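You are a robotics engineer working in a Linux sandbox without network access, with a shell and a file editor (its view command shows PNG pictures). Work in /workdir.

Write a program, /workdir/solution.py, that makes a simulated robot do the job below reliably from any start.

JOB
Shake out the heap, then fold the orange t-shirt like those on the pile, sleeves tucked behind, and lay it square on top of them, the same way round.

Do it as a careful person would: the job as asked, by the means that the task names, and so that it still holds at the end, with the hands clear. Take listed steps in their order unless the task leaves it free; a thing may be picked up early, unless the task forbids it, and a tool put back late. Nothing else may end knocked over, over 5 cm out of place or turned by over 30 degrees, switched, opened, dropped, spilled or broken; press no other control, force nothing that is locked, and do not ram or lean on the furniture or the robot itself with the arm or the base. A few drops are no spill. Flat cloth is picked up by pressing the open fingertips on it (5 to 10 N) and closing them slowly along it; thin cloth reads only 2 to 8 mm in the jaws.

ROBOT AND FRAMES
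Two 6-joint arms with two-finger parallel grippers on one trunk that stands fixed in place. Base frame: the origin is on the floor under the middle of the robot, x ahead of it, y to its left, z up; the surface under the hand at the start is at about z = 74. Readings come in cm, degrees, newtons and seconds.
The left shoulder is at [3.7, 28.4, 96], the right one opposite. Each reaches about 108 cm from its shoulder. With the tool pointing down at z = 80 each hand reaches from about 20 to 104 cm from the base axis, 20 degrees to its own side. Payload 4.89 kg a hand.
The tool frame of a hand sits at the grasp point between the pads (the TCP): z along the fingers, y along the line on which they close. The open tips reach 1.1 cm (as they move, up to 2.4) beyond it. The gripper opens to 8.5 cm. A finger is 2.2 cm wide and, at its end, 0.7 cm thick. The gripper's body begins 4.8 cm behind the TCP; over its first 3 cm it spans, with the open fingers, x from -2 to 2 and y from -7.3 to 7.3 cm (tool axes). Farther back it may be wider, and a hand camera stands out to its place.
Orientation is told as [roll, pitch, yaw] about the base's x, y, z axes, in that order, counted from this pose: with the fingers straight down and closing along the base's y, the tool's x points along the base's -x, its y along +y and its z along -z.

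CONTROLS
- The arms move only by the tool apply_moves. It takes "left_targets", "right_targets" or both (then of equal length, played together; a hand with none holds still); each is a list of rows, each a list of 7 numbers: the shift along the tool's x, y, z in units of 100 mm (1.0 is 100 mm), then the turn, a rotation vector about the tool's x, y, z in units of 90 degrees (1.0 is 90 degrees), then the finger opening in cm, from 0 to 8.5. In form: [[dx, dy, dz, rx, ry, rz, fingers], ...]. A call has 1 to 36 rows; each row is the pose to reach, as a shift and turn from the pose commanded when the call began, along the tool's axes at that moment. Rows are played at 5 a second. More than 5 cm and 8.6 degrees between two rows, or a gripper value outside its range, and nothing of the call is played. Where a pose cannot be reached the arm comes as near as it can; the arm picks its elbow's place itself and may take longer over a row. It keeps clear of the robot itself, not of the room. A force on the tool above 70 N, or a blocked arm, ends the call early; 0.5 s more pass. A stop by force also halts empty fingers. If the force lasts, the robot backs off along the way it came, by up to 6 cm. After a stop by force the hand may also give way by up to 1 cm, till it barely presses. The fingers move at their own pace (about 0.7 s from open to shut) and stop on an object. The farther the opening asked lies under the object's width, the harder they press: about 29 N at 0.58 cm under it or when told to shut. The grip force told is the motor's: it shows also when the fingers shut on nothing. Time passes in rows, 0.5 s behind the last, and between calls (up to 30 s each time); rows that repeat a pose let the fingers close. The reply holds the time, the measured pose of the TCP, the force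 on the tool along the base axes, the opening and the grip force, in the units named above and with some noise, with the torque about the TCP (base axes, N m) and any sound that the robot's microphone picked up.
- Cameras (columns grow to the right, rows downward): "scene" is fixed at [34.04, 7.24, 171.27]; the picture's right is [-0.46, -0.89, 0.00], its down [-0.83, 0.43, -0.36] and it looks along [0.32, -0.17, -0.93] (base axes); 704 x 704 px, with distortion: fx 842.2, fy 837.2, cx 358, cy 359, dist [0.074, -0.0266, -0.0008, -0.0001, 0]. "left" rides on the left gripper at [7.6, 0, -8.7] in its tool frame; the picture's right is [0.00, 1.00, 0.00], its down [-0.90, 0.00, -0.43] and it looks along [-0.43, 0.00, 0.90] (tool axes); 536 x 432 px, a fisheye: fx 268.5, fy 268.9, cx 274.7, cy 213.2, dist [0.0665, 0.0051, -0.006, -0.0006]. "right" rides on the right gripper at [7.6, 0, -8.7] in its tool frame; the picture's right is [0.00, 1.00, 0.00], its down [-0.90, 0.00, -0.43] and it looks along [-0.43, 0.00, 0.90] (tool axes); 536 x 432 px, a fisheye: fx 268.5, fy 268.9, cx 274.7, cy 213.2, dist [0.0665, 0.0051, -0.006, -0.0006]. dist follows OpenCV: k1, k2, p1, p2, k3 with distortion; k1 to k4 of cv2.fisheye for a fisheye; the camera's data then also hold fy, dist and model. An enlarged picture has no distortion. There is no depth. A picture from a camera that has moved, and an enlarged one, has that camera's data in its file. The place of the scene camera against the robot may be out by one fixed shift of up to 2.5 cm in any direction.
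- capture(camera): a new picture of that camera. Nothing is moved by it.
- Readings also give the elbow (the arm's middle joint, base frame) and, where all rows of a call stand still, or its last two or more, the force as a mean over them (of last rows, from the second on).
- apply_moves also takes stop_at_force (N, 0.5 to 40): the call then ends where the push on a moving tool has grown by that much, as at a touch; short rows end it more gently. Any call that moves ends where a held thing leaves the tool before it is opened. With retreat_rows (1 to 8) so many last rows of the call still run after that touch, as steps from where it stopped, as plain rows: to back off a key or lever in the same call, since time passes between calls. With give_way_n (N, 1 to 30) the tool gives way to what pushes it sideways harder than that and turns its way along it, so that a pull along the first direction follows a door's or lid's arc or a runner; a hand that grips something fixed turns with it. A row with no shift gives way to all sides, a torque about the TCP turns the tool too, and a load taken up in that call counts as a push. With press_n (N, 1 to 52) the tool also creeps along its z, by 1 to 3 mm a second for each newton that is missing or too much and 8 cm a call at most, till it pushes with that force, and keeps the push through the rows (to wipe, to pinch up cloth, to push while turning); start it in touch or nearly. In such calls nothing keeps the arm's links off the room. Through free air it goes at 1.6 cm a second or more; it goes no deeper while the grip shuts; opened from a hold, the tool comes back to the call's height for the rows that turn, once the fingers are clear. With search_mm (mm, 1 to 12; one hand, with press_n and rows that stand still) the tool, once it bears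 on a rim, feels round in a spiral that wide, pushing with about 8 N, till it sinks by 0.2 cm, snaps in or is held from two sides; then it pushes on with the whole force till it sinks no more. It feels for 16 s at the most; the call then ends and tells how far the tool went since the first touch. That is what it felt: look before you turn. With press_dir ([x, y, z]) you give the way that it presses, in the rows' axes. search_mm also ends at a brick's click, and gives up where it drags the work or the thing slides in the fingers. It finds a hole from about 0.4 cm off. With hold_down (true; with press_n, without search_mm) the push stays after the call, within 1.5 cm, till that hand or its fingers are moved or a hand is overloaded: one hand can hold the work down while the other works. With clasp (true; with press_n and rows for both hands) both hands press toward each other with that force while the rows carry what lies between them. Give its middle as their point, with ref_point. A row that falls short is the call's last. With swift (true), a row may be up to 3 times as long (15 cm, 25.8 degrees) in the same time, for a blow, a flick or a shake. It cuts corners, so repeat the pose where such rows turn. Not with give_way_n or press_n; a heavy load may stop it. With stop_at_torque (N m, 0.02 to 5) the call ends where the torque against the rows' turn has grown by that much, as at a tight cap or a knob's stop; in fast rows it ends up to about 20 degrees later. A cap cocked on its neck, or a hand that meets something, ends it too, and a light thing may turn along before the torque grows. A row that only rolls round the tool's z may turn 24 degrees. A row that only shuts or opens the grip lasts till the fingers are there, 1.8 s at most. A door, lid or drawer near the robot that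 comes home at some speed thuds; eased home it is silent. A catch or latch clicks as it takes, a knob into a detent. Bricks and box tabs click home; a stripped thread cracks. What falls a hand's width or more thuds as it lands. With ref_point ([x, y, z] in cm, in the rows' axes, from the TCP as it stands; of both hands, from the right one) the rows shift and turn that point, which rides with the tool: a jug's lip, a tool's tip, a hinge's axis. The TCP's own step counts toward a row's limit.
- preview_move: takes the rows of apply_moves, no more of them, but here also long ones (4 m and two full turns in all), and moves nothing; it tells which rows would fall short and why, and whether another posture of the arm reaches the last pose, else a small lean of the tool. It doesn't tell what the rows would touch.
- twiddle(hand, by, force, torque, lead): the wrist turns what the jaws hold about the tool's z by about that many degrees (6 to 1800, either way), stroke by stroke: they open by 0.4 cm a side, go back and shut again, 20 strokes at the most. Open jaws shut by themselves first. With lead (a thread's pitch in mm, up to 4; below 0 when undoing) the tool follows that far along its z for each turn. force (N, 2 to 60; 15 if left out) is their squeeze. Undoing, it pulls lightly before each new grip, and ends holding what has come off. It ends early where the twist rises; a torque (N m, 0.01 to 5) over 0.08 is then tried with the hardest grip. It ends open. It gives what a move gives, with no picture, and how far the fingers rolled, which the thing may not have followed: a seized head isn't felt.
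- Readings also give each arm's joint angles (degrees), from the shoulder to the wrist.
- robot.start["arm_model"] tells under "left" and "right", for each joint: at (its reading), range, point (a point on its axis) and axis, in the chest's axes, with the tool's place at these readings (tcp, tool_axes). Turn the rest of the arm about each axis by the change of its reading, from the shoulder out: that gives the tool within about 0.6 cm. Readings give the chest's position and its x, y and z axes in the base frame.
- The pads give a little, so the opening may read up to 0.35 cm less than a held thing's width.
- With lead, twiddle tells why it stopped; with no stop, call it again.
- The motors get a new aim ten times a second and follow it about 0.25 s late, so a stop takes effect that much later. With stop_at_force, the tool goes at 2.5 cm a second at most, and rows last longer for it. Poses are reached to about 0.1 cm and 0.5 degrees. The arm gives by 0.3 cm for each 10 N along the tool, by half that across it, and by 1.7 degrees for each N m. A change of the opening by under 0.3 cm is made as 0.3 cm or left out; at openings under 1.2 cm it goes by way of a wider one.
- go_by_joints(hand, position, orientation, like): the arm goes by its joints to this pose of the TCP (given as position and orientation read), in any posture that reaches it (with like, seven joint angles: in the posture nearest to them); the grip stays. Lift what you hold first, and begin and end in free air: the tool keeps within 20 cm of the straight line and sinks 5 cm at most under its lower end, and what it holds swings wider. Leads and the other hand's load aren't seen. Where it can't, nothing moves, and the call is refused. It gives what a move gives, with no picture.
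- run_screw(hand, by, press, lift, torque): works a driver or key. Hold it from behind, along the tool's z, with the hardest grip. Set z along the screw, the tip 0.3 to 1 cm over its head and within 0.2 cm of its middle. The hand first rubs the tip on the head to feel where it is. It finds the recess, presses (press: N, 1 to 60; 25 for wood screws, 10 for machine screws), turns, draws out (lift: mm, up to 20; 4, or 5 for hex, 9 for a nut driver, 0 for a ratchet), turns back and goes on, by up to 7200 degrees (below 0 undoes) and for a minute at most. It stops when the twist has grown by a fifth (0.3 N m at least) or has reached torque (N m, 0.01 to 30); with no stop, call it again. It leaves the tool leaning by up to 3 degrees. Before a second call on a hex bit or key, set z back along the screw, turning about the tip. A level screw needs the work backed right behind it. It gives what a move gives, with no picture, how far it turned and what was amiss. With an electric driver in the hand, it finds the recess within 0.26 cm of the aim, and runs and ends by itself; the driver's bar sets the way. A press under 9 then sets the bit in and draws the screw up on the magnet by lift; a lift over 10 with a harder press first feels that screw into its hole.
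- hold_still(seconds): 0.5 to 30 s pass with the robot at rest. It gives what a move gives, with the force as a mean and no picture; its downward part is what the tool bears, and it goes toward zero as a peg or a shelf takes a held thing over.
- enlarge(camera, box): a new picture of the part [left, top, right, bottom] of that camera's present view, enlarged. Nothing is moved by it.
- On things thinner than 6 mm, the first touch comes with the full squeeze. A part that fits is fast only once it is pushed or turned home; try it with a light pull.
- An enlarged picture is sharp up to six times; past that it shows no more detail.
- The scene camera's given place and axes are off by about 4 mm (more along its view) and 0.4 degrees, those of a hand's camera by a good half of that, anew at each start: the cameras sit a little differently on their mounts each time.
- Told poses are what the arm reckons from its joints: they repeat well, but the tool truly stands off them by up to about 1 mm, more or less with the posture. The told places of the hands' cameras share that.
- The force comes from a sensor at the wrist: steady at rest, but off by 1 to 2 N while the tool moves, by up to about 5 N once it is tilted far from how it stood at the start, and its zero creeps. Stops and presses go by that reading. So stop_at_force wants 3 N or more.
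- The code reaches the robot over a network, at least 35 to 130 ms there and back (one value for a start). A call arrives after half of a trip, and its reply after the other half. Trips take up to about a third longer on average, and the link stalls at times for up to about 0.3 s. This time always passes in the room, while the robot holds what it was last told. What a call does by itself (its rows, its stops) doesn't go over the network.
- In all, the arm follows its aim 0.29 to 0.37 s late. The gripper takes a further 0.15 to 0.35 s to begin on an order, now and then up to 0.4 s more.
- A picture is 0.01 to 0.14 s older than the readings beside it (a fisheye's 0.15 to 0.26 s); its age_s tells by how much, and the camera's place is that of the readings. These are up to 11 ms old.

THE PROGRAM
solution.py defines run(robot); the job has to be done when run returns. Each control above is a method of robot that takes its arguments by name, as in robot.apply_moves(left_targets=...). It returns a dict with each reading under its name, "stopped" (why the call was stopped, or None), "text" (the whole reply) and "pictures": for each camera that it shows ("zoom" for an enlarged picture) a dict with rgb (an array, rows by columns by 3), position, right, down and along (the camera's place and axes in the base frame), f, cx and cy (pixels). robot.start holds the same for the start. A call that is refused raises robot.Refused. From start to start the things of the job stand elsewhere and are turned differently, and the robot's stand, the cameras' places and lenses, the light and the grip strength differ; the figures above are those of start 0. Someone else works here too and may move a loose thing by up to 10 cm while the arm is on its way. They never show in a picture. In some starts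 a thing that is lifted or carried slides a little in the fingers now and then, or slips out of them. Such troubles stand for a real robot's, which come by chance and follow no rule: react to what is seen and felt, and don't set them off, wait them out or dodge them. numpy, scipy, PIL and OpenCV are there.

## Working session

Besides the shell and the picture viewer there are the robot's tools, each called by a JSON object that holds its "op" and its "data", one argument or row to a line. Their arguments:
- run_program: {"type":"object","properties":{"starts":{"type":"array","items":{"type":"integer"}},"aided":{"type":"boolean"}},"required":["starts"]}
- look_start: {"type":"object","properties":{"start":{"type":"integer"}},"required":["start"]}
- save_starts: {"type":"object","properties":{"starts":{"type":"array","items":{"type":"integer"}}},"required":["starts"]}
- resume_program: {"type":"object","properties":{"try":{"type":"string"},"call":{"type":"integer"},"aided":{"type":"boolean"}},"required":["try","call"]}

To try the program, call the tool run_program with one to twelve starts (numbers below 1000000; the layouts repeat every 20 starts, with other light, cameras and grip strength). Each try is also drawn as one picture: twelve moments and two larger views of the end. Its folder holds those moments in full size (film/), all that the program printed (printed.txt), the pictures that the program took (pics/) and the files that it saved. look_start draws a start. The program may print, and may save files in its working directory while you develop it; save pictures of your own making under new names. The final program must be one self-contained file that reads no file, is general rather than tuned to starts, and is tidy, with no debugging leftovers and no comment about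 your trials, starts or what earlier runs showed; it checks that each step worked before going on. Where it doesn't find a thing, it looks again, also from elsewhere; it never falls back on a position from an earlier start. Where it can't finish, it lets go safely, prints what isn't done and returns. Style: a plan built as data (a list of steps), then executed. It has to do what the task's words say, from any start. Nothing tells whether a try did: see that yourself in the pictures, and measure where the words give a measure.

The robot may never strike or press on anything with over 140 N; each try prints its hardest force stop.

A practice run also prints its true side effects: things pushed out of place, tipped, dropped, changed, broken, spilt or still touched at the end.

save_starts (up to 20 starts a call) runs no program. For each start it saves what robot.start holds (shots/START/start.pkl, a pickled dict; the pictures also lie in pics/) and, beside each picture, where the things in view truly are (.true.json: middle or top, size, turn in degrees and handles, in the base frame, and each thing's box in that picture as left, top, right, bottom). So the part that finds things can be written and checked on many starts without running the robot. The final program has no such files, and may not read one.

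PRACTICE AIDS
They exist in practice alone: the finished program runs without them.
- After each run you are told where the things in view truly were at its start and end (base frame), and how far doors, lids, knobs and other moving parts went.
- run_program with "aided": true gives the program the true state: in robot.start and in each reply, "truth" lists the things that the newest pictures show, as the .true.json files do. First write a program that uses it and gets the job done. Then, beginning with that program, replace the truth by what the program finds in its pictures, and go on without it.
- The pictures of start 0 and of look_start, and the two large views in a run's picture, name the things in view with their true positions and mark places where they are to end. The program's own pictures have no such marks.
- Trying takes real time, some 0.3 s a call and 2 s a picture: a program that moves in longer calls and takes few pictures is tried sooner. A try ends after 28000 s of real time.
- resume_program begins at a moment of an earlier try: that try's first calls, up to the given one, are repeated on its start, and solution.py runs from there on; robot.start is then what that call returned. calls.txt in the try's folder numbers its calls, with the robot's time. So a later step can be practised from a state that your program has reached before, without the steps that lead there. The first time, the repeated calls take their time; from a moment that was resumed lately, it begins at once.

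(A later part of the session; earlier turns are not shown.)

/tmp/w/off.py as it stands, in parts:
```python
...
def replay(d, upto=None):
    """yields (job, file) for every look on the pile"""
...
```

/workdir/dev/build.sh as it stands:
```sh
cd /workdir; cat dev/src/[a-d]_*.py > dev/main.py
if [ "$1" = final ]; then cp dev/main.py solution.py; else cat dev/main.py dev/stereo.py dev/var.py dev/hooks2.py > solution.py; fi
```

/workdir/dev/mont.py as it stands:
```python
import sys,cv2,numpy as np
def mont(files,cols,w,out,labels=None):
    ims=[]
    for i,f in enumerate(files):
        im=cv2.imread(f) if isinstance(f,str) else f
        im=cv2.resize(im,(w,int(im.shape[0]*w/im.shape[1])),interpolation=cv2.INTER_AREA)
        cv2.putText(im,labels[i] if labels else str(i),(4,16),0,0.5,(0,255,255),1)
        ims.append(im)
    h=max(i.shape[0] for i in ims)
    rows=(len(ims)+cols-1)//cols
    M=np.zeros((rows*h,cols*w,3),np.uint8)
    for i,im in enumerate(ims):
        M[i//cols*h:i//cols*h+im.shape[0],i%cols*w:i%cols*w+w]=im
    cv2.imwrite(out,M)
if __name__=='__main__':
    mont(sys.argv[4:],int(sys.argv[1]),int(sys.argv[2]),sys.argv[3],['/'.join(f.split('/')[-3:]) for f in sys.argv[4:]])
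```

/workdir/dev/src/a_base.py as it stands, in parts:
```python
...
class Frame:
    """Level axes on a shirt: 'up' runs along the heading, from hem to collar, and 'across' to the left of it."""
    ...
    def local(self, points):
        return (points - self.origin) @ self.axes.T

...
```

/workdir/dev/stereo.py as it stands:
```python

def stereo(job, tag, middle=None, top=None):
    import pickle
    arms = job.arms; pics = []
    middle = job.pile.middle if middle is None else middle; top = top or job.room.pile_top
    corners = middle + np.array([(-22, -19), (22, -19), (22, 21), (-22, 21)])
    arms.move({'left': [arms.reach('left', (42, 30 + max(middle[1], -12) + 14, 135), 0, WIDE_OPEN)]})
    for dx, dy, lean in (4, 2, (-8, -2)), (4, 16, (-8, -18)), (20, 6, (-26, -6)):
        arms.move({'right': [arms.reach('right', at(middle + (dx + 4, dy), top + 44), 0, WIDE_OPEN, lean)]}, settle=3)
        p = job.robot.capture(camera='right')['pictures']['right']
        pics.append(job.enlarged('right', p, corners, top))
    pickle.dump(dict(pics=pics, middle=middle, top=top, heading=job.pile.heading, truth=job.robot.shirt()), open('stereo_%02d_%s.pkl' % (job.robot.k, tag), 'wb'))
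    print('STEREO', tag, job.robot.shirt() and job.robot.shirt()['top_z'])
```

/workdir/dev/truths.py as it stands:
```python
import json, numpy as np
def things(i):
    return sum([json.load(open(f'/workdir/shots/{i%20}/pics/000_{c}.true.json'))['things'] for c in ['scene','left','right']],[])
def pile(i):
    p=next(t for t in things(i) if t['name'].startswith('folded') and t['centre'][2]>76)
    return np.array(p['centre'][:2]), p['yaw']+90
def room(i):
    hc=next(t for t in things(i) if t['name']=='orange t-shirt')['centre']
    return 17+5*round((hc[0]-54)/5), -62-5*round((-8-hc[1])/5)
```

```bash
cd /workdir; cat dev/src/b_arms.py; cat /tmp/w/off.py; cat /tmp/w/judge.py
```

```text
# ---------------------------------------------------------------- arms

def tip_length(opening):
    """How far the fingertips reach beyond the TCP at this opening."""
    return 2.4 - 5.715 * (1 - np.sqrt(1 - ((opening / 2 - 0.55) / 5.715) ** 2))


def tool_axes(yaw, leans):
    """Axes of a tool turned by yaw, then leaned (degrees along base x, y) away from straight down."""
    turns = Rotation.from_rotvec(np.c_[leans[:, 1], -leans[:, 0], np.zeros(len(leans))], degrees=True)
    return (turns * Rotation.from_euler("z", yaw, degrees=True)).as_matrix() @ TOOL_DOWN


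@dataclass
class Pose:
    """Place of the fingertips, tool axes, finger opening, and how far the arm falls short of it."""
    tip: np.ndarray
    axes: np.ndarray
    opening: float
    strain: float = 0.0

    @property
    def tcp(self):
        return self.tip - tip_length(self.opening) * self.axes[:, 2]

    def moved(self, shift=(0, 0, 0), opening=None):
        return Pose(self.tip + shift, self.axes, self.opening if opening is None else opening)

    def lifted(self, height):
        """This pose higher up and, where it is near the robot's shoulders, farther out."""
        return self.moved((np.clip(32 - self.tip[0], 0, height / 2), 0, height))

    def turn_to(self, other):
        return Rotation.from_matrix(self.axes.T @ other.axes).as_rotvec(degrees=True)

    def part_way(self, other, share):
        axes = self.axes @ Rotation.from_rotvec(share * self.turn_to(other), degrees=True).as_matrix()
        opening = float(np.clip(self.opening + share * (other.opening - self.opening), 0, WIDE_OPEN))
        return Pose(self.tcp + share * (other.tcp - self.tcp) + tip_length(opening) * axes[:, 2], axes, opening)

    def row_to(self, other):
        shift = self.axes.T @ (other.tcp - self.tcp)
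        return [*(shift / 10).tolist(), *(self.turn_to(other) / 90).tolist(), float(other.opening)]


class Arms:
    """Both arms, moved by fingertip poses."""
    UPPER_ARM, FOREARM, SIDE_OFFSET, WRIST_LINK, HAND_LENGTH = 42.5, 39.2, 13.4, 10.0, 26.5
    FOLDED, EASY, STRETCHED, CLEARANCE = 20.0, 78.5, 81.2, 3.8
    LEANS = np.array([(x, y) for x in range(-100, 101, 4) for y in range(-100, 101, 4) if np.hypot(x, y) <= 100])

    def __init__(self, robot, room):
        self.robot, self.room, self.state = robot, room, robot.start
        self.base = {h: np.add(robot.start["chest position"], (6, 42 * SIDE[h], 0)) for h in HANDS}
        self.grip = {h: min(self.state[h + "_opening"], WIDE_OPEN) for h in HANDS}
        self.yaw = {h: self.state[h + "_orientation"][2] for h in HANDS}

    def pose(self, hand):
        axes = Rotation.from_euler("xyz", self.state[hand + "_orientation"], degrees=True).as_matrix() @ TOOL_DOWN
        return Pose(self.state[hand + "_position"] + tip_length(self.grip[hand]) * axes[:, 2], axes, self.grip[hand])

    def holds(self, hand, thickness=ONE_LAYER):
        return self.grip[hand] == 0 and self.state[hand + "_opening"] > thickness

    def wrist(self, hand, tip, axes):
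        """For each of the tool axes: the wrist's centre, the forearm's end, and the step aside from there."""
        centre = tip - self.HAND_LENGTH * axes[:, :, 2]
        out = centre[:, :2] - self.base[hand][:2]
        azimuth = np.arctan2(out[:, 1], out[:, 0]) + SIDE[hand] * np.arcsin(np.minimum(self.SIDE_OFFSET / norm(out), 1))
        normal = np.c_[-np.sin(azimuth), np.cos(azimuth), np.zeros(len(axes))]
        aside = -SIDE[hand] * self.SIDE_OFFSET * normal
        return centre, centre - self.WRIST_LINK * unit(np.cross(axes[:, :, 2], normal)) - aside, aside

    def skeleton(self, hand, pose):
        """Points along an arm in this pose, and its thickness there."""
        centre, forearm, aside = (part[0] for part in self.wrist(hand, pose.tip, pose.axes[None]))
        base = self.base[hand]
        stretch, along = norm(forearm - base), unit(forearm - base)
        ahead = min((stretch ** 2 + self.UPPER_ARM ** 2 - self.FOREARM ** 2) / (2 * stretch), self.UPPER_ARM)
        elbow = base + ahead * along + np.sqrt(self.UPPER_ARM ** 2 - ahead ** 2) * unit((0, 0, 1) - along[2] * along)
        joints = [(base, 7.5), (base + 1.15 * aside, 6.5), (elbow + aside, 6), (elbow, 6), (forearm, 4.5),
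                  (forearm + aside, 4.5), (centre, 5), (pose.tip, 3)]
        joints = np.array([np.r_[point, radius] for point, radius in joints])
        balls = np.linspace(joints[:-1], joints[1:], 9).reshape(-1, 4)
        return balls[:, :3], balls[:, 3]

    @staticmethod
    def hand_parts(tip, axes):
        """For each of the tool axes: the hand's camera and knuckles, as points with their thickness."""
        return [(tip + axes @ (7.6, 0, -11.5), 3.5), (tip + axes @ (0, 4.5, -8), 3), (tip + axes @ (0, -4.5, -8), 3)]

    def overhang(self, tip, axes):
        """By how much a hand at the back of the table, where tall things may stand, leaves the free stretch."""
        excess = [radius - 1.5 + np.maximum(self.room.right - point[:, 1], point[:, 1] - self.room.left)
                  for point, radius in self.hand_parts(tip, axes)]
        at_the_back = tip[0] > (self.room.near + self.room.far) / 2 and tip[2] < self.room.pile_top
        return np.maximum(excess, 0).max(0) * at_the_back

    def strain(self, hand, tip, axes, beside=None):
        """By how much each of the tool axes is out of reach or too near a wall, the table or the other hand's arm."""
        centre, forearm, aside = self.wrist(hand, tip, axes)
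        stretch = norm(forearm - self.base[hand])
        excess = [stretch - self.STRETCHED, 0.05 * (stretch - self.EASY), self.FOLDED - stretch,
                  24 - norm((centre - self.base[hand])[:, :2]),
                  30 * (np.abs((unit(aside) * axes[:, :, 2]).sum(1)) - 0.87)]
        hand_parts = self.hand_parts(tip, axes)
        for point, radius in [(forearm, 7), (centre, 7)] + hand_parts:
            floor = np.where(point[:, 1] < self.room.right - 2, self.room.pile_top, TABLE_TOP)
            excess += [point[:, 0] + radius - self.room.far, self.room.wall + radius - point[:, 1],
                       floor + radius - point[:, 2], radius + 9 - norm(point - self.base[hand] - aside)]
        if beside:
            balls, radii = self.skeleton(OTHER[hand], beside)
            wrist_parts = [forearm, forearm + aside, (forearm + aside + centre) / 2, centre - 2 * axes[:, :, 2],
                           centre + 5 * axes[:, :, 2], centre + 12 * axes[:, :, 2]]
            for point, radius in [(point, 4.3) for point in wrist_parts] + hand_parts:
                excess.append(radius + self.CLEARANCE - (norm(point[:, None] - balls) - radii).min(1))
        return np.maximum(excess, 0).sum(0)

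    def azimuth(self, hand, tip):
        return bearing(self.wrist(hand, tip, TOOL_DOWN[None])[2][0]) + 90 * SIDE[hand]

    def reach(self, hand, tip, yaw=None, opening=None, lean=(0, 0), beside=None, level=False):
        """A pose with the fingertips there, leaning off the wished lean no more than reach and room demand."""
        tip = np.asarray(tip, float)
        azimuth = self.azimuth(hand, tip)
        self.yaw[hand] = np.clip(self.yaw[hand] if yaw is None else yaw, azimuth - 150, azimuth + 150)
        axes = tool_axes(self.yaw[hand], self.LEANS)
        strains = self.strain(hand, tip, axes, beside)
        best = np.argmin(norm(self.LEANS - lean) + 100 * strains + 150 * level * np.abs(axes[:, 2, 1]))
        return Pose(tip, axes[best], self.grip[hand] if opening is None else opening, max(strains[best] - 0.2, 0))

    def line(self, hand, start, end, count, lean=(0, 0)):
        return [self.reach(hand, tip, lean=lean) for tip in np.linspace(start, end, count + 1)[1:]]

    def over(self, hand, tip, closing, opening, slack=0.0, turn_after=0.0):
        """Yaw and pose that set both fingertips level about this point, to close along that bearing."""
        easiest = self.azimuth(hand, tip) - turn_after / 2
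        options = []
        for twist in range(-84, 85, 12):
            yaw = easiest + wrap(closing + twist - 90 - easiest, 180)
            leans = np.arange(-48, 49, 4)[:, None] * toward(yaw)
            axes = tool_axes(yaw, leans)
            cost = norm(leans) + 100 * self.strain(hand, tip, axes) + 40 * self.overhang(tip, axes)
            cost += 0.5 * abs(twist) + 2 * max(abs(twist) - slack, 0)
            options.append((cost.min(), yaw, Pose(tip, axes[cost.argmin()], opening)))
        return min(options, key=lambda option: option[0])[1:]

    def swing(self, goal, yaws, opening=None, rise=0.0):
        """Ways that take both hands to these points, turning about their middle so that they stay apart."""
        def describe(tips):
            across = tips["left"] - tips["right"]
            return np.r_[(tips["left"] + tips["right"]) / 2, wrap(bearing(across) - 90), norm(across[:2]), across[2]]

        start = {h: self.pose(h).lifted(rise) for h in HANDS}
        first, last, first_yaws = describe({h: start[h].tip for h in HANDS}), describe(goal), dict(self.yaw)
        count = int(max(abs(last[3] - first[3]) / 25, norm(last[:3] - first[:3]) / 45)) + 1
        ways = {h: [start[h]] if rise else [] for h in HANDS}
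        for share in np.arange(1, count + 1) / count:
            now = first + share * (last - first)
            across = at(now[4] * toward(now[3] + 90), now[5])
            for h in HANDS:
                yaw = first_yaws[h] + share * (yaws[h] - first_yaws[h])
                ways[h].append(self.reach(h, now[:3] + SIDE[h] * across / 2, yaw, opening))
        return ways

    def play(self, rows, **options):
        """Play equally long lists of poses, one pose a row. Returns how many rows were used up."""
        targets = {h + "_targets": [self.pose(h).row_to(pose) for pose in poses] for h, poses in rows.items()}
        held = [h for h, poses in rows.items() if self.holds(h) and poses[-1].opening == 0]
        try:
            self.state = self.robot.apply_moves(**targets, **options)
        except self.robot.Refused as refusal:
            raise Setback(f"a move was refused: {refusal}")
        ended = re.search(r"\brow (\d+)", self.state["text"])
        played = min(int(ended[1]) if ended else 36, *map(len, rows.values()))
        self.grip.update({h: poses[played - 1].opening for h, poses in rows.items()})
        if self.state["stopped"] and not {"stop_at_force", "press_n"} & set(options):
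            raise Setback(self.state["stopped"])
        if not all(map(self.holds, held)):
            raise Setback("the shirt slipped out of the fingers")
        return played

    def rows(self, ways, step):
        """The hands' ways cut into rows, in step with each other."""
        here = {h: self.pose(h) for h in ways}
        rows = {h: [] for h in ways}
        for k in range(max(map(len, ways.values()))):
            goal = {h: way[min(k, len(way) - 1)] for h, way in ways.items()}
            count = 1 + int(max(max(norm(goal[h].tcp - here[h].tcp) / step, norm(here[h].turn_to(goal[h])) / 8.2)
                                for h in ways))
            for h in ways:
                rows[h] += [here[h].part_way(goal[h], (i + 1) / count) for i in range(count)]
            here = goal
        return rows

    def move(self, ways, step=4.8, settle=0, **options):
        """Take the hands through their lists of poses; after a row that falls short they go on with the next."""
        ways = {h: way + way[-1:] * settle for h, way in ways.items()}
        for _ in range(14):
            rows = self.rows(ways, step)
            played = self.play({h: poses[:36] for h, poses in rows.items()}, **options)
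            ways = {h: poses[played:] for h, poses in rows.items()}
            if self.state["stopped"] or not any(ways.values()):
                return
        raise Setback("the arms cannot follow their way")


"""offline replay of the program's last looks from saved pictures"""
import sys, pickle; sys.path[:0]=['/workdir/dev','/tmp/w']
from judge import *
def is_pile_view(p): return p['position'][1] < -20
def replay(d, upto=None):
    """yields (job, file) for every look on the pile"""
    s=int(re.search(r'start(\d+)',d)[1]); fs=sorted(glob.glob(d+'/pics/*zoom.png')); ps=[load(f) for f in fs]
    for i in range(2,len(ps)-1):
        if not(is_pile_view(ps[i]) and not is_pile_view(ps[i-1]) and is_pile_view(ps[i+1])): continue
        j=Job.__new__(Job); j.room=Room(pile_top=77.9); j.pile=None; j.last_round=True; j.flaws=[]; j.setbacks=0
        if not j.note_pile(ps[i]): continue
        j.pile_picture=ps[i]; j.width,j.length=1.02*j.pile.width,1.02*j.pile.length
        v=top_view(ps[i-1],74.8); m=patches(is_orange(v)&(GRID[...,1]>j.room.right)&(GRID[...,1]<j.room.right+80),100)[0]
        j.shirt=Outline(m,v); j.look=lambda t:None; j.neck=Frame(np.array([70,np.median(j.shirt.lettering[:,1])]),0)
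        j.fold_depth=j.find_folds(1.6); j.table=(j.shirt,j.neck,ps[i-1])
        for k in range(i+1,len(ps)):
            if not is_pile_view(ps[k]): break
            j.view_pile=lambda:ps[k]; j.k=k-i
            try: j.offset=j.look_on_pile()
            except Setback: break
            yield j,fs[k]
if __name__=='__main__':
  for d in sorted(glob.glob('/workdir/runs/%s_*'%sys.argv[1])):
    print(d[-12:])
    for j,f in replay(d):
        b,u=j.shirt.box(),j.stack.box(); bare=cv2.distanceTransform((j.stack.mask&~j.shirt.mask).astype(np.uint8),cv2.DIST_L2,5).max()*CELL*2
        fr=Frame(j.pile.middle,j.pile.heading+1.2); L=fr.local(j.shirt.points); S=fr.local(j.stack.points)
        if j.k==1:
            t,n,_=j.table; print('   table depth %.1f'%j.fold_depth,'edge',(-t.extents(n,0,np.arange(3-j.fold_depth,-5,5))[:,0]).round(1),'fold',(-t.extents(n,1,[18,12,6,0,-6,-12])[:,0]).round(1),'head %.1f'%n.heading)
        print('  ',f[-12:-9],'mid',j.offset.round(1),'turn %.1f'%(j.neck.heading-j.pile.heading),'box %.1f x %.1f'%(b.width,b.length),'stack %.1f x %.1f'%(u.width,u.length),'bare %.1f'%bare,
              'L/R/N/F',np.round([L[:,0].max()-j.width/2,-L[:,0].min()-j.width/2,-L[:,1].min()-j.length/2,L[:,1].max()-j.length/2],1),'span',(np.ptp(S,axis=0)-(j.width,j.length)).round(1))
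"""usage: judge.py NNN [cols width] [k-th last] [starts...]: last zoom in the true pile frame + edge measures"""
import sys, glob, json, re
sys.path[:0]=['/workdir/dev','/tmp/w']
import numpy as np, cv2, truths
from main import *
from mont import mont
from fin import view
def load(f):
    j=json.load(open(f[:-4]+'.json')); p={k:(np.array(v) if isinstance(v,list) else v) for k,v in j.items()}
    p['rgb']=cv2.imread(f)[...,::-1].copy(); return p
if __name__=='__main__':
    a=sys.argv+[None]*5; cols=int(a[2] or 4); width=int(a[3] or 440); k=int(a[4] or 1); only=[int(x) for x in sys.argv[5:]]
    ims=[];labs=[]
    for d in sorted(glob.glob('/workdir/runs/%s_*'%a[1])):
        s=int(re.search(r'start(\d+)',d)[1])
        if only and s not in only: continue
        pic=load(sorted(glob.glob(d+'/pics/*zoom.png'))[-k]); c,h=truths.pile(s); fr=Frame(c,h)
        im,P=view(pic,fr,78.8)
        for g,col in (0,(0,255,0)),(2.5,(0,0,255)),(-2.5,(255,0,0)):
            cv2.polylines(im,[P(fr.point(np.array([1,-1,-1,1])*(14.3+g),np.array([-1,-1,1,1])*(18.6+g)))],True,col,1)
        v=top_view(pic,78.8); o=Outline(patches(is_orange(v)&(norm(GRID-c)<32),300)[0],v)
        S=o.extents(fr,0,np.arange(-14,13)); E=o.extents(fr,1,np.arange(-11,12)); L=fr.local(o.points); b=o.box()
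        print(s,'left %.1f..%.1f right %.1f..%.1f near %.1f..%.1f far %.1f'%(S[:,1].min()-14.3,L[:,0].max()-14.3,-S[:,0].max()-14.3,-L[:,0].min()-14.3,-E[:,0].max()-18.6,-L[:,1].min()-18.6,L[:,1].max()-18.6),
              '| box %.1f x %.1f turn %.1f out %.1f crease %.1f'%(b.width,b.length,b.heading-h,b.beyond(o.points).max(),area(creases(v)&o.mask)))
        ims.append(im); labs.append(d.split('/')[-1])
    mont(ims,cols,width,'/tmp/w/a.png',labs)
```

```bash
cd /workdir; sh dev/build.sh final; time python3 /tmp/w/off.py 044
```

```text
044_start200
   table depth 34.5 edge [13.7 14.5 14.5 14.2 14.  13.7] fold [34.4 34.4 34.6 34.6 34.4 34.9] head -0.0
   138 mid [-0.7 -0.4] turn 0.5 box 36.0 x 36.0 stack 36.0 x 36.0 bare 0.5 L/R/N/F [ 7.   1.1  0.1 -0.2] span [ 8.1 -0.1]
   149 mid [-0.1 -0.3] turn 1.2 box 27.7 x 35.9 stack 27.8 x 36.1 bare 1.0 L/R/N/F [-0.5  0.5  0.2 -0.3] span [0.1 0.1]
   159 mid [-0.3 -0.1] turn 1.8 box 27.9 x 35.8 stack 27.8 x 35.7 bare 1.0 L/R/N/F [-0.3  0.4  0.1 -0.1] span [0.1 0.2]
044_start204
   table depth 36.0 edge [14.9 14.7 14.8 14.6 14.6 14.6] fold [35.7 35.5 35.5 35.8 36.2 36. ] head 0.5
   124 mid [ 1.4 -0.2] turn 1.1 box 34.5 x 36.7 stack 34.5 x 36.8 bare 1.0 L/R/N/F [ 7.  -0.4  0.4  0.5] span [6.6 1. ]
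   134 mid [-0.1 -0.4] turn 1.0 box 35.2 x 36.4 stack 35.2 x 36.5 bare 1.0 L/R/N/F [7.1 0.6 0.6 0.3] span [7.6 0.9]
   144 mid [0.2 0.1] turn -2.8 box 26.1 x 35.6 stack 27.5 x 35.8 bare 2.1 L/R/N/F [-0.3  0.1  0.4 -0.2] span [-0.1  0.4]
   154 mid [0.6 0. ] turn -3.0 box 26.6 x 35.8 stack 27.5 x 36.0 bare 2.1 L/R/N/F [-0.4  0.3  0.4  0.1] span [0.1 0.7]
   166 mid [ 0.6 -0.1] turn -3.1 box 26.6 x 35.9 stack 27.5 x 36.1 bare 2.1 L/R/N/F [-0.5  0.3  0.4  0.1] span [0.1 0.7]
   table depth 35.3 edge [15.7 15.5 15.6 15.7 15.5 15.6] fold [34.7 35.3 35.3 35.4 35.3 34.6] head 0.8
   292 mid [ 2.2 -0.2] turn 1.4 box 34.0 x 36.1 stack 34.3 x 36.4 bare 1.4 L/R/N/F [ 7.  -0.8 -0.2  0. ] span [ 6.5 -0.2]
   300 mid [-0.7 -0.5] turn 1.3 box 35.8 x 35.5 stack 35.8 x 35.6 bare 1.5 L/R/N/F [ 6.9  0.9 -0.4 -0.5] span [ 7.9 -0.7]
   310 mid [-0.1 -0.4] turn -0.5 box 28.3 x 36.0 stack 28.3 x 36.1 bare 1.4 L/R/N/F [-0.1  0.5  0.7 -0.6] span [0.5 0.1]
   319 mid [-0.2 -0.1] turn -0.8 box 28.3 x 36.4 stack 28.3 x 36.4 bare 1.4 L/R/N/F [-0.1  0.7  0.7 -0.3] span [0.7 0.5]
044_start205
   table depth 35.2 edge [14.5 14.3 14.4 14.2 14.  13.8] fold [35.2 35.3 35.1 35.1 35.2 35.5] head 0.5
   125 mid [-0.9 -0.4] turn -1.9 box 36.0 x 36.3 stack 36.0 x 36.4 bare 0.5 L/R/N/F [ 7.   1.8  0.1 -0. ] span [8.8 0.3]
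   135 mid [-0.1  0.1] turn -2.6 box 28.1 x 36.4 stack 28.2 x 36.5 bare 1.5 L/R/N/F [ 0.6  1.3  0.5 -0.3] span [1.9 0.4]
   145 mid [-0.1  0.3] turn -2.7 box 28.2 x 36.4 stack 28.2 x 36.6 bare 2.0 L/R/N/F [ 0.6  1.2  0.6 -0.3] span [1.8 0.5]
044_start206
   table depth 35.5 edge [15.1 14.9 14.8 14.6 14.7 14.5] fold [35.  35.4 35.5 35.6 35.7 35.1] head 1.0
   191 mid [-1.4 -0.3] turn -2.0 box 36.0 x 36.8 stack 36.0 x 37.1 bare 1.0 L/R/N/F [6.8 1.3 1.4 0.6] span [8.2 2.2]
   205 mid [-0.2  0.2] turn -2.4 box 27.8 x 36.6 stack 27.8 x 36.8 bare 0.5 L/R/N/F [-0.4  0.8  1.2  0.1] span [0.4 1.6]
   214 mid [-0.2  0.1] turn -2.0 box 28.0 x 36.7 stack 28.0 x 36.9 bare 0.5 L/R/N/F [-0.4  1.1  1.2  0.2] span [0.7 1.6]
044_start207
   table depth 35.2 edge [15.7 15.9 15.7 15.7 15.4 15.4] fold [34.9 35.2 35.2 35.2 35.2 35. ] head 0.1
   204 mid [-1.2 -0.2] turn 0.3 box 36.9 x 36.5 stack 36.9 x 36.7 bare 0.5 L/R/N/F [ 6.7  2.2 -0.4  0.2] span [9.  0.1]
   215 mid [-0.1  0.4] turn -0.6 box 29.0 x 36.0 stack 29.0 x 36.2 bare 0.5 L/R/N/F [ 0.5  1.7 -0.6 -0.1] span [ 2.2 -0.4]
   224 mid [-0.2  0.3] turn 0.2 box 29.3 x 36.2 stack 29.3 x 36.2 bare 0.5 L/R/N/F [ 0.2  1.6 -0.6  0.1] span [ 1.8 -0.4]
044_start209
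   table depth 34.6 edge [13.4 13.9 14.1 14.3 14.2 14.2] fold [34.1 34.5 34.4 34.6 34.3 34.5] head -0.5
   152 mid [-1.3 -1.4] turn 0.6 box 35.2 x 35.0 stack 35.2 x 35.3 bare 0.5 L/R/N/F [ 6.9  0.7 -0.2 -1. ] span [ 7.5 -1. ]
   163 mid [-0.  -0.7] turn 0.1 box 27.5 x 35.1 stack 27.4 x 35.0 bare 1.4 L/R/N/F [ 0.4 -0.1 -0.1 -0.8] span [ 0.3 -0.9]
   172 mid [-0.2 -0.5] turn 0.7 box 27.7 x 35.0 stack 27.7 x 35.0 bare 1.6 L/R/N/F [ 0.4  0.2 -0.4 -0.8] span [ 0.5 -0.9]
044_start211
   table depth 35.5 edge [15.6 15.6 15.2 14.9 14.9 14.3] fold [35.5 35.6 35.6 35.3 35.4 35.4] head -0.6
   327 mid [-1.9 -0.1] turn -0.9 box 36.6 x 37.0 stack 36.6 x 37.2 bare 1.0 L/R/N/F [ 6.7  2.6 -0.5  0.7] span [9.3 0.5]
   337 mid [-0.   1.3] turn 2.5 box 29.8 x 36.2 stack 29.8 x 36.4 bare 0.5 L/R/N/F [-0.6  4.  -0.3  1.4] span [3.4 1.3]
   346 mid [0.  1.3] turn 3.4 box 29.8 x 36.3 stack 29.8 x 36.6 bare 0.7 L/R/N/F [-1.   3.8 -0.1  1.4] span [2.7 1.6]
044_start212
   table depth 35.9 edge [13.2 13.7 13.6 13.7 13.9 14.1] fold [35.3 35.7 35.9 36.  35.9 35.8] head -1.0
   192 mid [-0.9 -0.6] turn -0.9 box 34.5 x 36.7 stack 34.5 x 37.0 bare 1.5 L/R/N/F [7.  0.2 0.7 0.3] span [7.3 1.2]
   202 mid [0. 0.] turn -3.1 box 27.0 x 36.9 stack 27.1 x 36.8 bare 2.0 L/R/N/F [ 0.2 -0.1  1.1  0.1] span [0.3 1.4]
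   212 mid [-0.1 -0.1] turn -2.7 box 27.2 x 37.1 stack 27.2 x 37.0 bare 1.1 L/R/N/F [0.1 0.2 1.1 0.2] span [0.3 1.5]
044_start213
   table depth 35.3 edge [14.6 14.9 15.2 14.9 15.  14.5] fold [34.8 35.  35.1 35.3 35.3 35.4] head 0.2
   138 mid [-1.4 -0.3] turn 0.6 box 35.8 x 35.9 stack 35.9 x 35.9 bare 1.5 L/R/N/F [ 6.7  1.9 -0.2 -0.1] span [ 8.6 -0.1]
   152 mid [-0.   0.9] turn -2.4 box 27.7 x 36.0 stack 27.7 x 36.8 bare 2.0 L/R/N/F [ 0.5  0.  -0.3  0.7] span [0.5 0.4]
   162 mid [0.1 0.7] turn -1.7 box 27.7 x 36.2 stack 27.7 x 36.7 bare 2.0 L/R/N/F [ 0.5  0.  -0.3  0.7] span [0.5 0.4]
044_start216
   table depth 35.1 edge [13.1 13.3 13.4 13.5 13.7 14.1] fold [34.8 34.9 35.  35.2 35.  35.2] head -1.2
   164 mid [ 1.1 -0. ] turn -1.1 box 33.0 x 36.3 stack 34.3 x 36.5 bare 1.8 L/R/N/F [ 7.  -1.5 -0.7  0.5] span [6.4 0. ]
   173 mid [-0.2 -0.1] turn 0.7 box 33.8 x 36.1 stack 34.3 x 36.5 bare 1.0 L/R/N/F [ 7.  -0.8 -0.7  0.3] span [ 6.4 -0.2]
   187 mid [ 0.5 -0.1] turn -0.2 box 26.1 x 36.1 stack 27.1 x 36.1 bare 1.4 L/R/N/F [ 0.9 -0.9 -0.7  0.1] span [ 0.3 -0.5]
   197 mid [0.6 0.1] turn -0.4 box 26.5 x 35.9 stack 27.1 x 36.1 bare 1.0 L/R/N/F [ 0.7 -0.9 -0.7  0.1] span [ 0.3 -0.5]
044_start218
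   table depth 35.0 edge [13.8 13.4 13.3 13.3 13.2 13.1] fold [34.9 35.  35.1 35.  35.2 34.5] head -1.1
   161 mid [-0.7 -1.7] turn -1.2 box 34.6 x 35.8 stack 34.6 x 35.7 bare 1.4 L/R/N/F [ 6.8  0.2  2.1 -1.1] span [7. 1.]
   172 mid [-0.7 -0.3] turn -1.2 box 27.3 x 37.0 stack 28.0 x 37.2 bare 2.0 L/R/N/F [-0.6  0.8  0.7  0.1] span [1.1 1. ]
   182 mid [-0.8 -0.4] turn -0.7 box 27.5 x 37.0 stack 28.1 x 36.9 bare 1.8 L/R/N/F [-0.6  0.9  0.7  0.1] span [1.1 0.8]
044_start219
   table depth 35.8 edge [14.4 14.8 14.7 14.6 14.7 14.6] fold [35.4 35.7 35.9 35.8 35.9 35.2] head -1.2
   139 mid [6.3 0. ] turn -0.1 box 28.7 x 35.7 stack 34.2 x 36.1 bare 6.0 L/R/N/F [ 7.  -5.4 -0.6  0.1] span [ 6.5 -0.3]
   148 mid [-0.7  0.3] turn -0.3 box 34.7 x 35.9 stack 34.7 x 35.9 bare 0.5 L/R/N/F [ 6.9  0.1 -0.7  0.4] span [ 7.1 -0.3]
   158 mid [0.4 0.3] turn -1.4 box 27.4 x 35.9 stack 27.4 x 36.2 bare 0.5 L/R/N/F [ 0.8 -0.4 -0.5  0.2] span [ 0.4 -0.1]
   168 mid [0.6 0.3] turn -2.3 box 27.7 x 36.2 stack 27.7 x 36.4 bare 0.5 L/R/N/F [ 0.7 -0.4 -0.3  0.2] span [0.3 0.1]
real	0m15.070s
user	0m13.811s
sys	0m0.858s
```

```bash
cd /workdir; python3 /tmp/w/judge.py 044
```

```text
200 left -1.0..-0.6 right -0.8..0.6 near -1.5..-0.5 far -0.5 | box 27.8 x 35.7 turn 1.3 out 0.8 crease 3.0
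204 left -1.6..-0.2 right 0.3..1.1 near -2.0..0.2 far -0.3 | box 28.3 x 36.4 turn -2.0 out 0.4 crease 2.5
205 left -0.5..1.2 right -0.8..0.5 near -1.2..0.8 far -0.9 | box 28.2 x 36.6 turn -0.4 out 1.1 crease 3.9
206 left -2.2..-0.6 right 0.0..1.2 near -2.0..0.9 far -0.4 | box 28.0 x 36.7 turn -2.5 out 0.9 crease 1.0
207 left -1.8..-0.2 right 1.1..1.9 near -1.2..-0.5 far -0.5 | box 29.3 x 36.2 turn -0.8 out 0.8 crease 0.6
209 left -0.7..0.5 right -1.0..-0.3 near -1.4..-0.8 far -1.5 | box 27.7 x 35.0 turn -0.7 out 0.7 crease 0.9
211 left -2.9..-1.7 right 1.6..4.3 near -2.4..-0.6 far 1.4 | box 29.8 x 36.5 turn 2.8 out 0.9 crease 0.0
212 left -0.9..0.2 right -1.4..-0.0 near -1.2..1.1 far -0.3 | box 27.2 x 37.0 turn -2.5 out 1.0 crease 0.0
213 left -0.7..0.5 right -0.9..0.0 near -1.5..-0.7 far 0.6 | box 27.7 x 36.7 turn 1.1 out 0.8 crease 0.4
216 left -0.4..0.9 right -1.7..-1.3 near -1.5..-1.1 far -0.1 | box 27.1 x 36.1 turn -1.1 out 0.7 crease 1.4
218 left -1.1..-0.2 right -0.8..1.1 near -1.3..0.8 far -0.7 | box 28.1 x 36.9 turn 2.0 out 0.7 crease 0.2
219 left -1.2..0.2 right -1.0..-0.3 near -1.6..-0.7 far -0.1 | box 27.4 x 36.4 turn -1.9 out 1.0 crease 0.4
```

```bash
cd /workdir; cat /tmp/w/truths.py; cat > /tmp/w/bias.py <<'E'
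import sys; sys.path[:0]=['/workdir/dev','/tmp/w']
from off import *
for d in sorted(glob.glob('/workdir/runs/%s_*'%sys.argv[1])):
    s=int(re.search(r'start(\d+)',d)[1]); c,h=truths.pile(s)
    for j,f in replay(d):
        if j.k==1:
            print(s,'true head %.1f'%h,'meas-true %.1f'%(j.pile.heading-h),'mid',Frame(c,h).local(j.pile.middle).round(1),'size %.1f %.1f'%(j.pile.width,j.pile.length))
E
python3 /tmp/w/bias.py 044; cat runs/044_start218/printed.txt | tail; ls runs/044_start218
```

```text
200 true head 2.0 meas-true -0.6 mid [-0.1 -0. ] size 27.9 35.6
204 true head -3.0 meas-true -1.5 mid [-0.1  0.1] size 27.8 35.8
204 true head -3.0 meas-true -2.0 mid [-0.3  0.2] size 27.8 35.8
205 true head 15.0 meas-true -1.6 mid [ 0.5 -0.5] size 28.0 35.9
206 true head -2.0 meas-true -1.8 mid [-0.2 -0. ] size 27.8 35.6
207 true head -3.0 meas-true -0.9 mid [-0.3 -0.4] size 28.0 36.0
209 true head 0.0 meas-true -1.0 mid [ 0.4 -0.1] size 27.7 35.5
211 true head 2.0 meas-true -1.7 mid [-0.7  0.2] size 27.9 35.8
212 true head -8.0 meas-true -1.3 mid [ 0.1 -0.4] size 27.9 35.8
213 true head 1.0 meas-true -0.7 mid [0. 0.] size 27.9 36.1
216 true head -4.0 meas-true -0.6 mid [0.5 0.1] size 27.8 35.8
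218 true head -9.0 meas-true -1.6 mid [ 0.5 -0.4] size 27.9 35.7
219 true head 2.0 meas-true -1.2 mid [-0.3 -0.1] size 27.7 35.6
The shirt lies folded on the pile.
calls.txt
film
film.png
pics
printed.txt
solution.pycat: /tmp/w/truths.py: No such file or directory
```

```bash
cd /workdir; sed 's/j.pile.heading+1.2/j.pile.heading/' /tmp/w/off.py > /tmp/w/off0.py; for n in 044 041 040; do python3 /tmp/w/off0.py $n | grep -v 'table depth' | awk '{ if ($1 ~ /start/) print; else {i=index($0,"L/R/N/F"); j=index($0,"turn"); print "   ", substr($0,1,j+10), substr($0,i)} }'; done
```

```text
044_start200
       138 mid [-0.7 -0.4] turn 0.5 bo L/R/N/F [ 6.7  1.2  0.2 -0.2] span [8.  0.2]
       149 mid [-0.1 -0.3] turn 1.2 bo L/R/N/F [-0.6  0.7  0.3 -0.2] span [0.1 0.4]
       159 mid [-0.3 -0.1] turn 1.8 bo L/R/N/F [-0.6  0.7 -0.2  0.1] span [0.1 0.1]
044_start204
       124 mid [ 1.4 -0.2] turn 1.1 bo L/R/N/F [ 6.7 -0.2  0.3  0.6] span [6.5 1. ]
       134 mid [-0.1 -0.4] turn 1.0 bo L/R/N/F [6.7 0.8 0.3 0.5] span [7.5 0.8]
       144 mid [0.2 0.1] turn -2.8 b L/R/N/F [-0.5  0.4  0.1 -0.1] span [-0.1  0.2]
       154 mid [0.6 0. ] turn -3.0 b L/R/N/F [-0.6  0.5  0.1  0.2] span [-0.   0.5]
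       166 mid [ 0.6 -0.1] turn -3.1 b L/R/N/F [-0.6  0.4  0.1  0.2] span [-0.   0.5]
       292 mid [ 2.2 -0.2] turn 1.4 bo L/R/N/F [ 6.7 -0.7 -0.  -0.1] span [6.  0.2]
       300 mid [-0.7 -0.5] turn 1.3 bo L/R/N/F [ 6.7  0.9 -0.2 -0.4] span [ 7.6 -0.3]
       310 mid [-0.1 -0.4] turn -0.5 b L/R/N/F [-0.4  0.7  0.6 -0.8] span [0.4 0.1]
       319 mid [-0.2 -0.1] turn -0.8 b L/R/N/F [-0.4  0.7  0.7 -0.4] span [0.4 0.2]
044_start205
       125 mid [-0.9 -0.4] turn -1.9 b L/R/N/F [ 6.7  2.1 -0.1  0.1] span [8.8 0.1]
       135 mid [-0.1  0.1] turn -2.6 b L/R/N/F [ 0.3  1.6  0.6 -0.1] span [2.  0.6]
       145 mid [-0.1  0.3] turn -2.7 b L/R/N/F [ 0.3  1.6  0.5 -0.1] span [1.8 0.6]
044_start206
       191 mid [-1.4 -0.3] turn -2.0 b L/R/N/F [6.7 1.3 1.2 0.4] span [8.  1.9]
       205 mid [-0.2  0.2] turn -2.4 b L/R/N/F [-0.4  0.6  1.   0.3] span [0.2 1.5]
       214 mid [-0.2  0.1] turn -2.0 b L/R/N/F [-0.6  0.8  0.9  0.3] span [0.2 1.5]
044_start207
       204 mid [-1.2 -0.2] turn 0.3 bo L/R/N/F [ 6.7  2.4 -0.2  0.1] span [9.1 0.2]
       215 mid [-0.1  0.4] turn -0.6 b L/R/N/F [ 0.2  2.  -0.7  0. ] span [ 2.2 -0.5]
       224 mid [-0.2  0.3] turn 0.2 bo L/R/N/F [-0.1  1.9 -0.7  0.3] span [ 1.8 -0.4]
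044_start209
       152 mid [-1.3 -1.4] turn 0.6 bo L/R/N/F [ 6.7  0.9  0.1 -0.9] span [ 7.6 -0.8]
       163 mid [-0.  -0.7] turn 0.1 bo L/R/N/F [ 0.1  0.2 -0.2 -0.7] span [ 0.3 -0.9]
       172 mid [-0.2 -0.5] turn 0.7 bo L/R/N/F [ 0.1  0.4 -0.4 -0.7] span [ 0.5 -1.1]
044_start211
       327 mid [-1.9 -0.1] turn -0.9 b L/R/N/F [ 6.7  3.  -0.6  0.6] span [9.7 0.2]
       337 mid [-0.   1.3] turn 2.5 bo L/R/N/F [-0.9  4.2 -0.2  1.6] span [3.3 1.6]
       346 mid [0.  1.3] turn 3.4 bo L/R/N/F [-1.   4.   0.1  1.6] span [3.  1.9]
044_start212
       192 mid [-0.9 -0.6] turn -0.9 b L/R/N/F [ 6.7 -0.1  0.5  0.3] span [6.6 0.9]
       202 mid [0. 0.] turn -3.1 b L/R/N/F [ 0.3 -0.4  0.8  0.1] span [-0.1  1.1]
       212 mid [-0.1 -0.1] turn -2.7 b L/R/N/F [ 0.2 -0.1  0.9  0.1] span [0.1 1.1]
044_start213
       138 mid [-1.4 -0.3] turn 0.6 bo L/R/N/F [6.6 2.2 0.  0.1] span [8.7 0.3]
       152 mid [-0.   0.9] turn -2.4 b L/R/N/F [ 0.7  0.2 -0.6  0.8] span [0.9 0.2]
       162 mid [0.1 0.7] turn -1.7 b L/R/N/F [ 0.7  0.2 -0.6  0.8] span [0.9 0.2]
044_start216
       164 mid [ 1.1 -0. ] turn -1.1 b L/R/N/F [ 6.7 -1.6 -0.4  0.5] span [6.1 0.1]
       173 mid [-0.2 -0.1] turn 0.7 bo L/R/N/F [ 6.7 -0.7 -0.5  0.3] span [6. 0.]
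       187 mid [ 0.5 -0.1] turn -0.2 b L/R/N/F [ 0.7 -0.6 -0.7  0.2] span [ 0.1 -0.5]
       197 mid [0.6 0.1] turn -0.4 b L/R/N/F [ 0.4 -0.6 -0.7  0.2] span [-0.1 -0.5]
044_start218
       161 mid [-0.7 -1.7] turn -1.2 b L/R/N/F [ 6.7 -0.   1.9 -1.3] span [6.7 1. ]
       172 mid [-0.7 -0.3] turn -1.2 b L/R/N/F [-0.7  0.9  0.6  0.2] span [1.4 1. ]
       182 mid [-0.8 -0.4] turn -0.7 b L/R/N/F [-0.7  1.   0.6  0.2] span [1.4 0.8]
044_start219
       139 mid [6.3 0. ] turn -0.1 b L/R/N/F [ 6.7 -5.7 -0.6  0.1] span [ 6.1 -0.2]
       148 mid [-0.7  0.3] turn -0.3 b L/R/N/F [ 6.7 -0.1 -0.7  0.5] span [ 6.6 -0.1]
       158 mid [0.4 0.3] turn -1.4 b L/R/N/F [ 1.1 -0.7 -0.7  0.3] span [ 0.4 -0.1]
       168 mid [0.6 0.3] turn -2.3 b L/R/N/F [ 0.8 -0.7 -0.4  0.3] span [0.4 0.1]
041_start140
       139 mid [-1.4 -0.2] turn 2.7 bo L/R/N/F [6.7 0.8 0.  0.5] span [7.5 0.5]
       150 mid [-0.7  0.2] turn 2.0 bo L/R/N/F [-0.6  0.5 -0.2  0.6] span [-0.1  0.6]
041_start141
       179 mid [-0.7 -0.7] turn 0.4 bo L/R/N/F [ 6.7  1.1  0.8 -0. ] span [7.9 1. ]
       189 mid [-0.7  0.4] turn -0.4 b L/R/N/F [-0.2  1.4  0.   0.6] span [1.1 0.6]
041_start142
       165 mid [-1.5 -0.5] turn -0.3 b L/R/N/F [6.7 1.9 0.3 0. ] span [8.6 0.3]
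       175 mid [-0.4 -0.1] turn -0.8 b L/R/N/F [ 0.1  1.1  0.1 -0.5] span [ 1.2 -0.1]
041_start143
       152 mid [-1.1 -0.9] turn 2.7 bo L/R/N/F [ 6.7  1.6  1.  -0.2] span [8.3 0.8]
       162 mid [-1.3 -0.2] turn 1.9 bo L/R/N/F [-0.3  1.6  1.1 -0.4] span [1.3 0.9]
041_start147
       207 mid [-1.3 -0.5] turn -1.6 b L/R/N/F [ 6.7  2.3 -0.  -0.4] span [ 9.  -0.2]
       217 mid [-0.5 -0.1] turn -1.9 b L/R/N/F [ 1.   2.2 -0.4 -0.4] span [ 3.2 -0.5]
041_start148
       236 mid [-1.8 -1. ] turn 1.0 bo L/R/N/F [ 6.7  2.1  0.8 -0.3] span [8.8 0.7]
       246 mid [-0.3 -0.3] turn -1.0 b L/R/N/F [ 0.2  1.2 -0.5  0.3] span [ 1.4 -0.3]
041_start150
       151 mid [-1.6 -0.3] turn -0.5 b L/R/N/F [ 6.7  0.9 -0.1  0.2] span [7.6 0.4]
       162 mid [-0.9  0.7] turn -2.4 b L/R/N/F [-0.8  0.3 -0.8  0.3] span [-0.5 -0.2]
041_start153
       183 mid [-1.6 -0.8] turn 0.4 bo L/R/N/F [ 6.7  2.9  0.  -0.2] span [ 9.6 -0.1]
       193 mid [-0.6  0. ] turn -2.2 b L/R/N/F [-0.4  2.2 -0.3 -0.2] span [ 1.8 -0.4]
041_start154
       164 mid [-1.1  0. ] turn 0.4 bo L/R/N/F [ 6.7  1.9 -0.6  0.2] span [ 8.5 -0.4]
       174 mid [-0.4  0.2] turn -0.3 b L/R/N/F [ 0.2  1.3 -0.5 -0.3] span [ 1.8 -0.5]
041_start155
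       358 mid [-0.8 -0.7] turn -0.7 b L/R/N/F [6.7 0.9 0.3 0.1] span [7.6 0.6]
       371 mid [-0.6  0.5] turn -2.3 b L/R/N/F [-1.   1.   0.3  0.3] span [0.1 0.8]
041_start157
       165 mid [-1.  -0.8] turn 1.3 bo L/R/N/F [ 6.7  2.2  0.1 -1.4] span [ 8.9 -1.1]
       175 mid [-1.1  0. ] turn -2.3 b L/R/N/F [-0.8  1.8 -0.3 -1.6] span [ 1.1 -1.5]
       187 mid [-0.9  0.1] turn -2.2 b L/R/N/F [-0.8  1.8 -0.5 -1.6] span [ 1.  -1.5]
       288 mid [-1.3 -0.9] turn 0.5 bo L/R/N/F [ 6.7  1.4  0.1 -0.6] span [ 8.1 -0.2]
       298 mid [-0.2  0.1] turn -0.8 b L/R/N/F [-0.3  1.1 -0.1 -0.4] span [ 0.8 -0.3]
041_start159
       138 mid [ 4.3 -0.1] turn -1.2 b L/R/N/F [ 6.7 -4.8 -0.5  0.4] span [6.5 0.1]
       147 mid [-0.7 -0.2] turn 0.9 bo L/R/N/F [ 6.7 -0.3 -0.4  0.6] span [6.5 0.5]
       158 mid [-0.   0.4] turn -1.0 b L/R/N/F [-0.2 -0.2 -0.7  0.3] span [-0.4 -0.1]
040_start120
       236 mid [-1.2 -0.7] turn 1.7 bo L/R/N/F [ 6.7  1.8  0.3 -0.2] span [8.6 0.3]
       246 mid [-1.1  0.2] turn 2.6 bo L/R/N/F [-0.7  1.8  0.1  0.1] span [1.2 0.4]
040_start124
       137 mid [ 0.1 -0.8] turn -1.1 b L/R/N/F [ 6.7 -0.7  0.3 -0.9] span [ 6.  -0.6]
       148 mid [-0.5 -0.6] turn -1.7 b L/R/N/F [-0.4 -0.4  0.4 -1.1] span [-0.8 -0.7]
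040_start125
       150 mid [-1.7  0.2] turn 1.4 bo L/R/N/F [ 6.7  0.8 -0.9  0.2] span [ 7.5 -0.4]
       160 mid [-0.6  0.5] turn 1.1 bo L/R/N/F [ 0.1 -0.1 -1.   0.1] span [-0.  -0.7]
040_start126
       217 mid [-1.   0.1] turn 0.7 bo L/R/N/F [ 6.7  1.9 -0.6 -0.3] span [ 8.7 -0.7]
       227 mid [-1.   0.4] turn 0.4 bo L/R/N/F [-0.7  2.1 -1.  -0.2] span [ 1.4 -1. ]
040_start127
       176 mid [-1.2 -1.1] turn 0.1 bo L/R/N/F [ 6.7  0.8  0.4 -0.1] span [7.5 0.3]
040_start129
       149 mid [-2.2 -0.4] turn -1.3 b L/R/N/F [ 6.7  0.  -0.4  0.1] span [ 6.7 -0. ]
       160 mid [-0.4  0.3] turn -3.1 b L/R/N/F [ 0.3  0.2 -0.7  0.3] span [ 0.6 -0.4]
040_start131
       277 mid [-1.1  0.2] turn -1.9 b L/R/N/F [ 6.7  1.9 -0.7  0.2] span [ 8.7 -0.3]
       287 mid [-0.3  0.6] turn -0.2 b L/R/N/F [-0.5  1.7 -0.5  0.3] span [1.1 0.1]
040_start132
       149 mid [-1.1 -0.5] turn 0.1 bo L/R/N/F [ 6.7  0.6 -0.1 -1.2] span [ 7.4 -1.1]
       159 mid [-0.1  0.6] turn 4.2 bo L/R/N/F [-0.2  2.4 -0.5  0.3] span [2.3 0.1]
040_start134
       189 mid [-1.5 -0.2] turn -1.0 b L/R/N/F [ 6.7  1.  -0.4  0.4] span [7.9 0. ]
       200 mid [-0.3  0.3] turn -0.8 b L/R/N/F [0.6 0.  0.1 0.8] span [0.8 1. ]
040_start136
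       162 mid [ 2.2 -1.5] turn 1.4 bo L/R/N/F [ 6.7 -0.7  1.2 -1.3] span [6.  0.2]
       171 mid [-0.4 -0.9] turn 4.7 bo L/R/N/F [ 6.7  1.4  1.2 -0.8] span [8.1 0.4]
       181 mid [ 0.3 -0.5] turn 3.2 bo L/R/N/F [-0.5  1.2 -0.4 -0.5] span [ 0.6 -0.9]
040_start138
       151 mid [-0.3  0.3] turn 0.7 bo L/R/N/F [ 6.7 -0.3 -0.6  0.9] span [6.4 0.5]
       161 mid [-0.7  0.6] turn 0.6 bo L/R/N/F [-1.3  0.3  0.   0.9] span [-0.9  1.1]
040_start139
       151 mid [ 4.2 -1.2] turn 0.7 bo L/R/N/F [ 6.7 -4.9  0.2 -1.1] span [ 6.1 -0.7]
       160 mid [-0.5 -0.6] turn 3.2 bo L/R/N/F [ 6.7 -1.   0.4 -0.4] span [ 5.9 -0. ]
       170 mid [ 0.6 -0.7] turn 3.0 bo L/R/N/F [-0.  -2.2 -0.7 -0.9] span [-0.6 -1.3]
```

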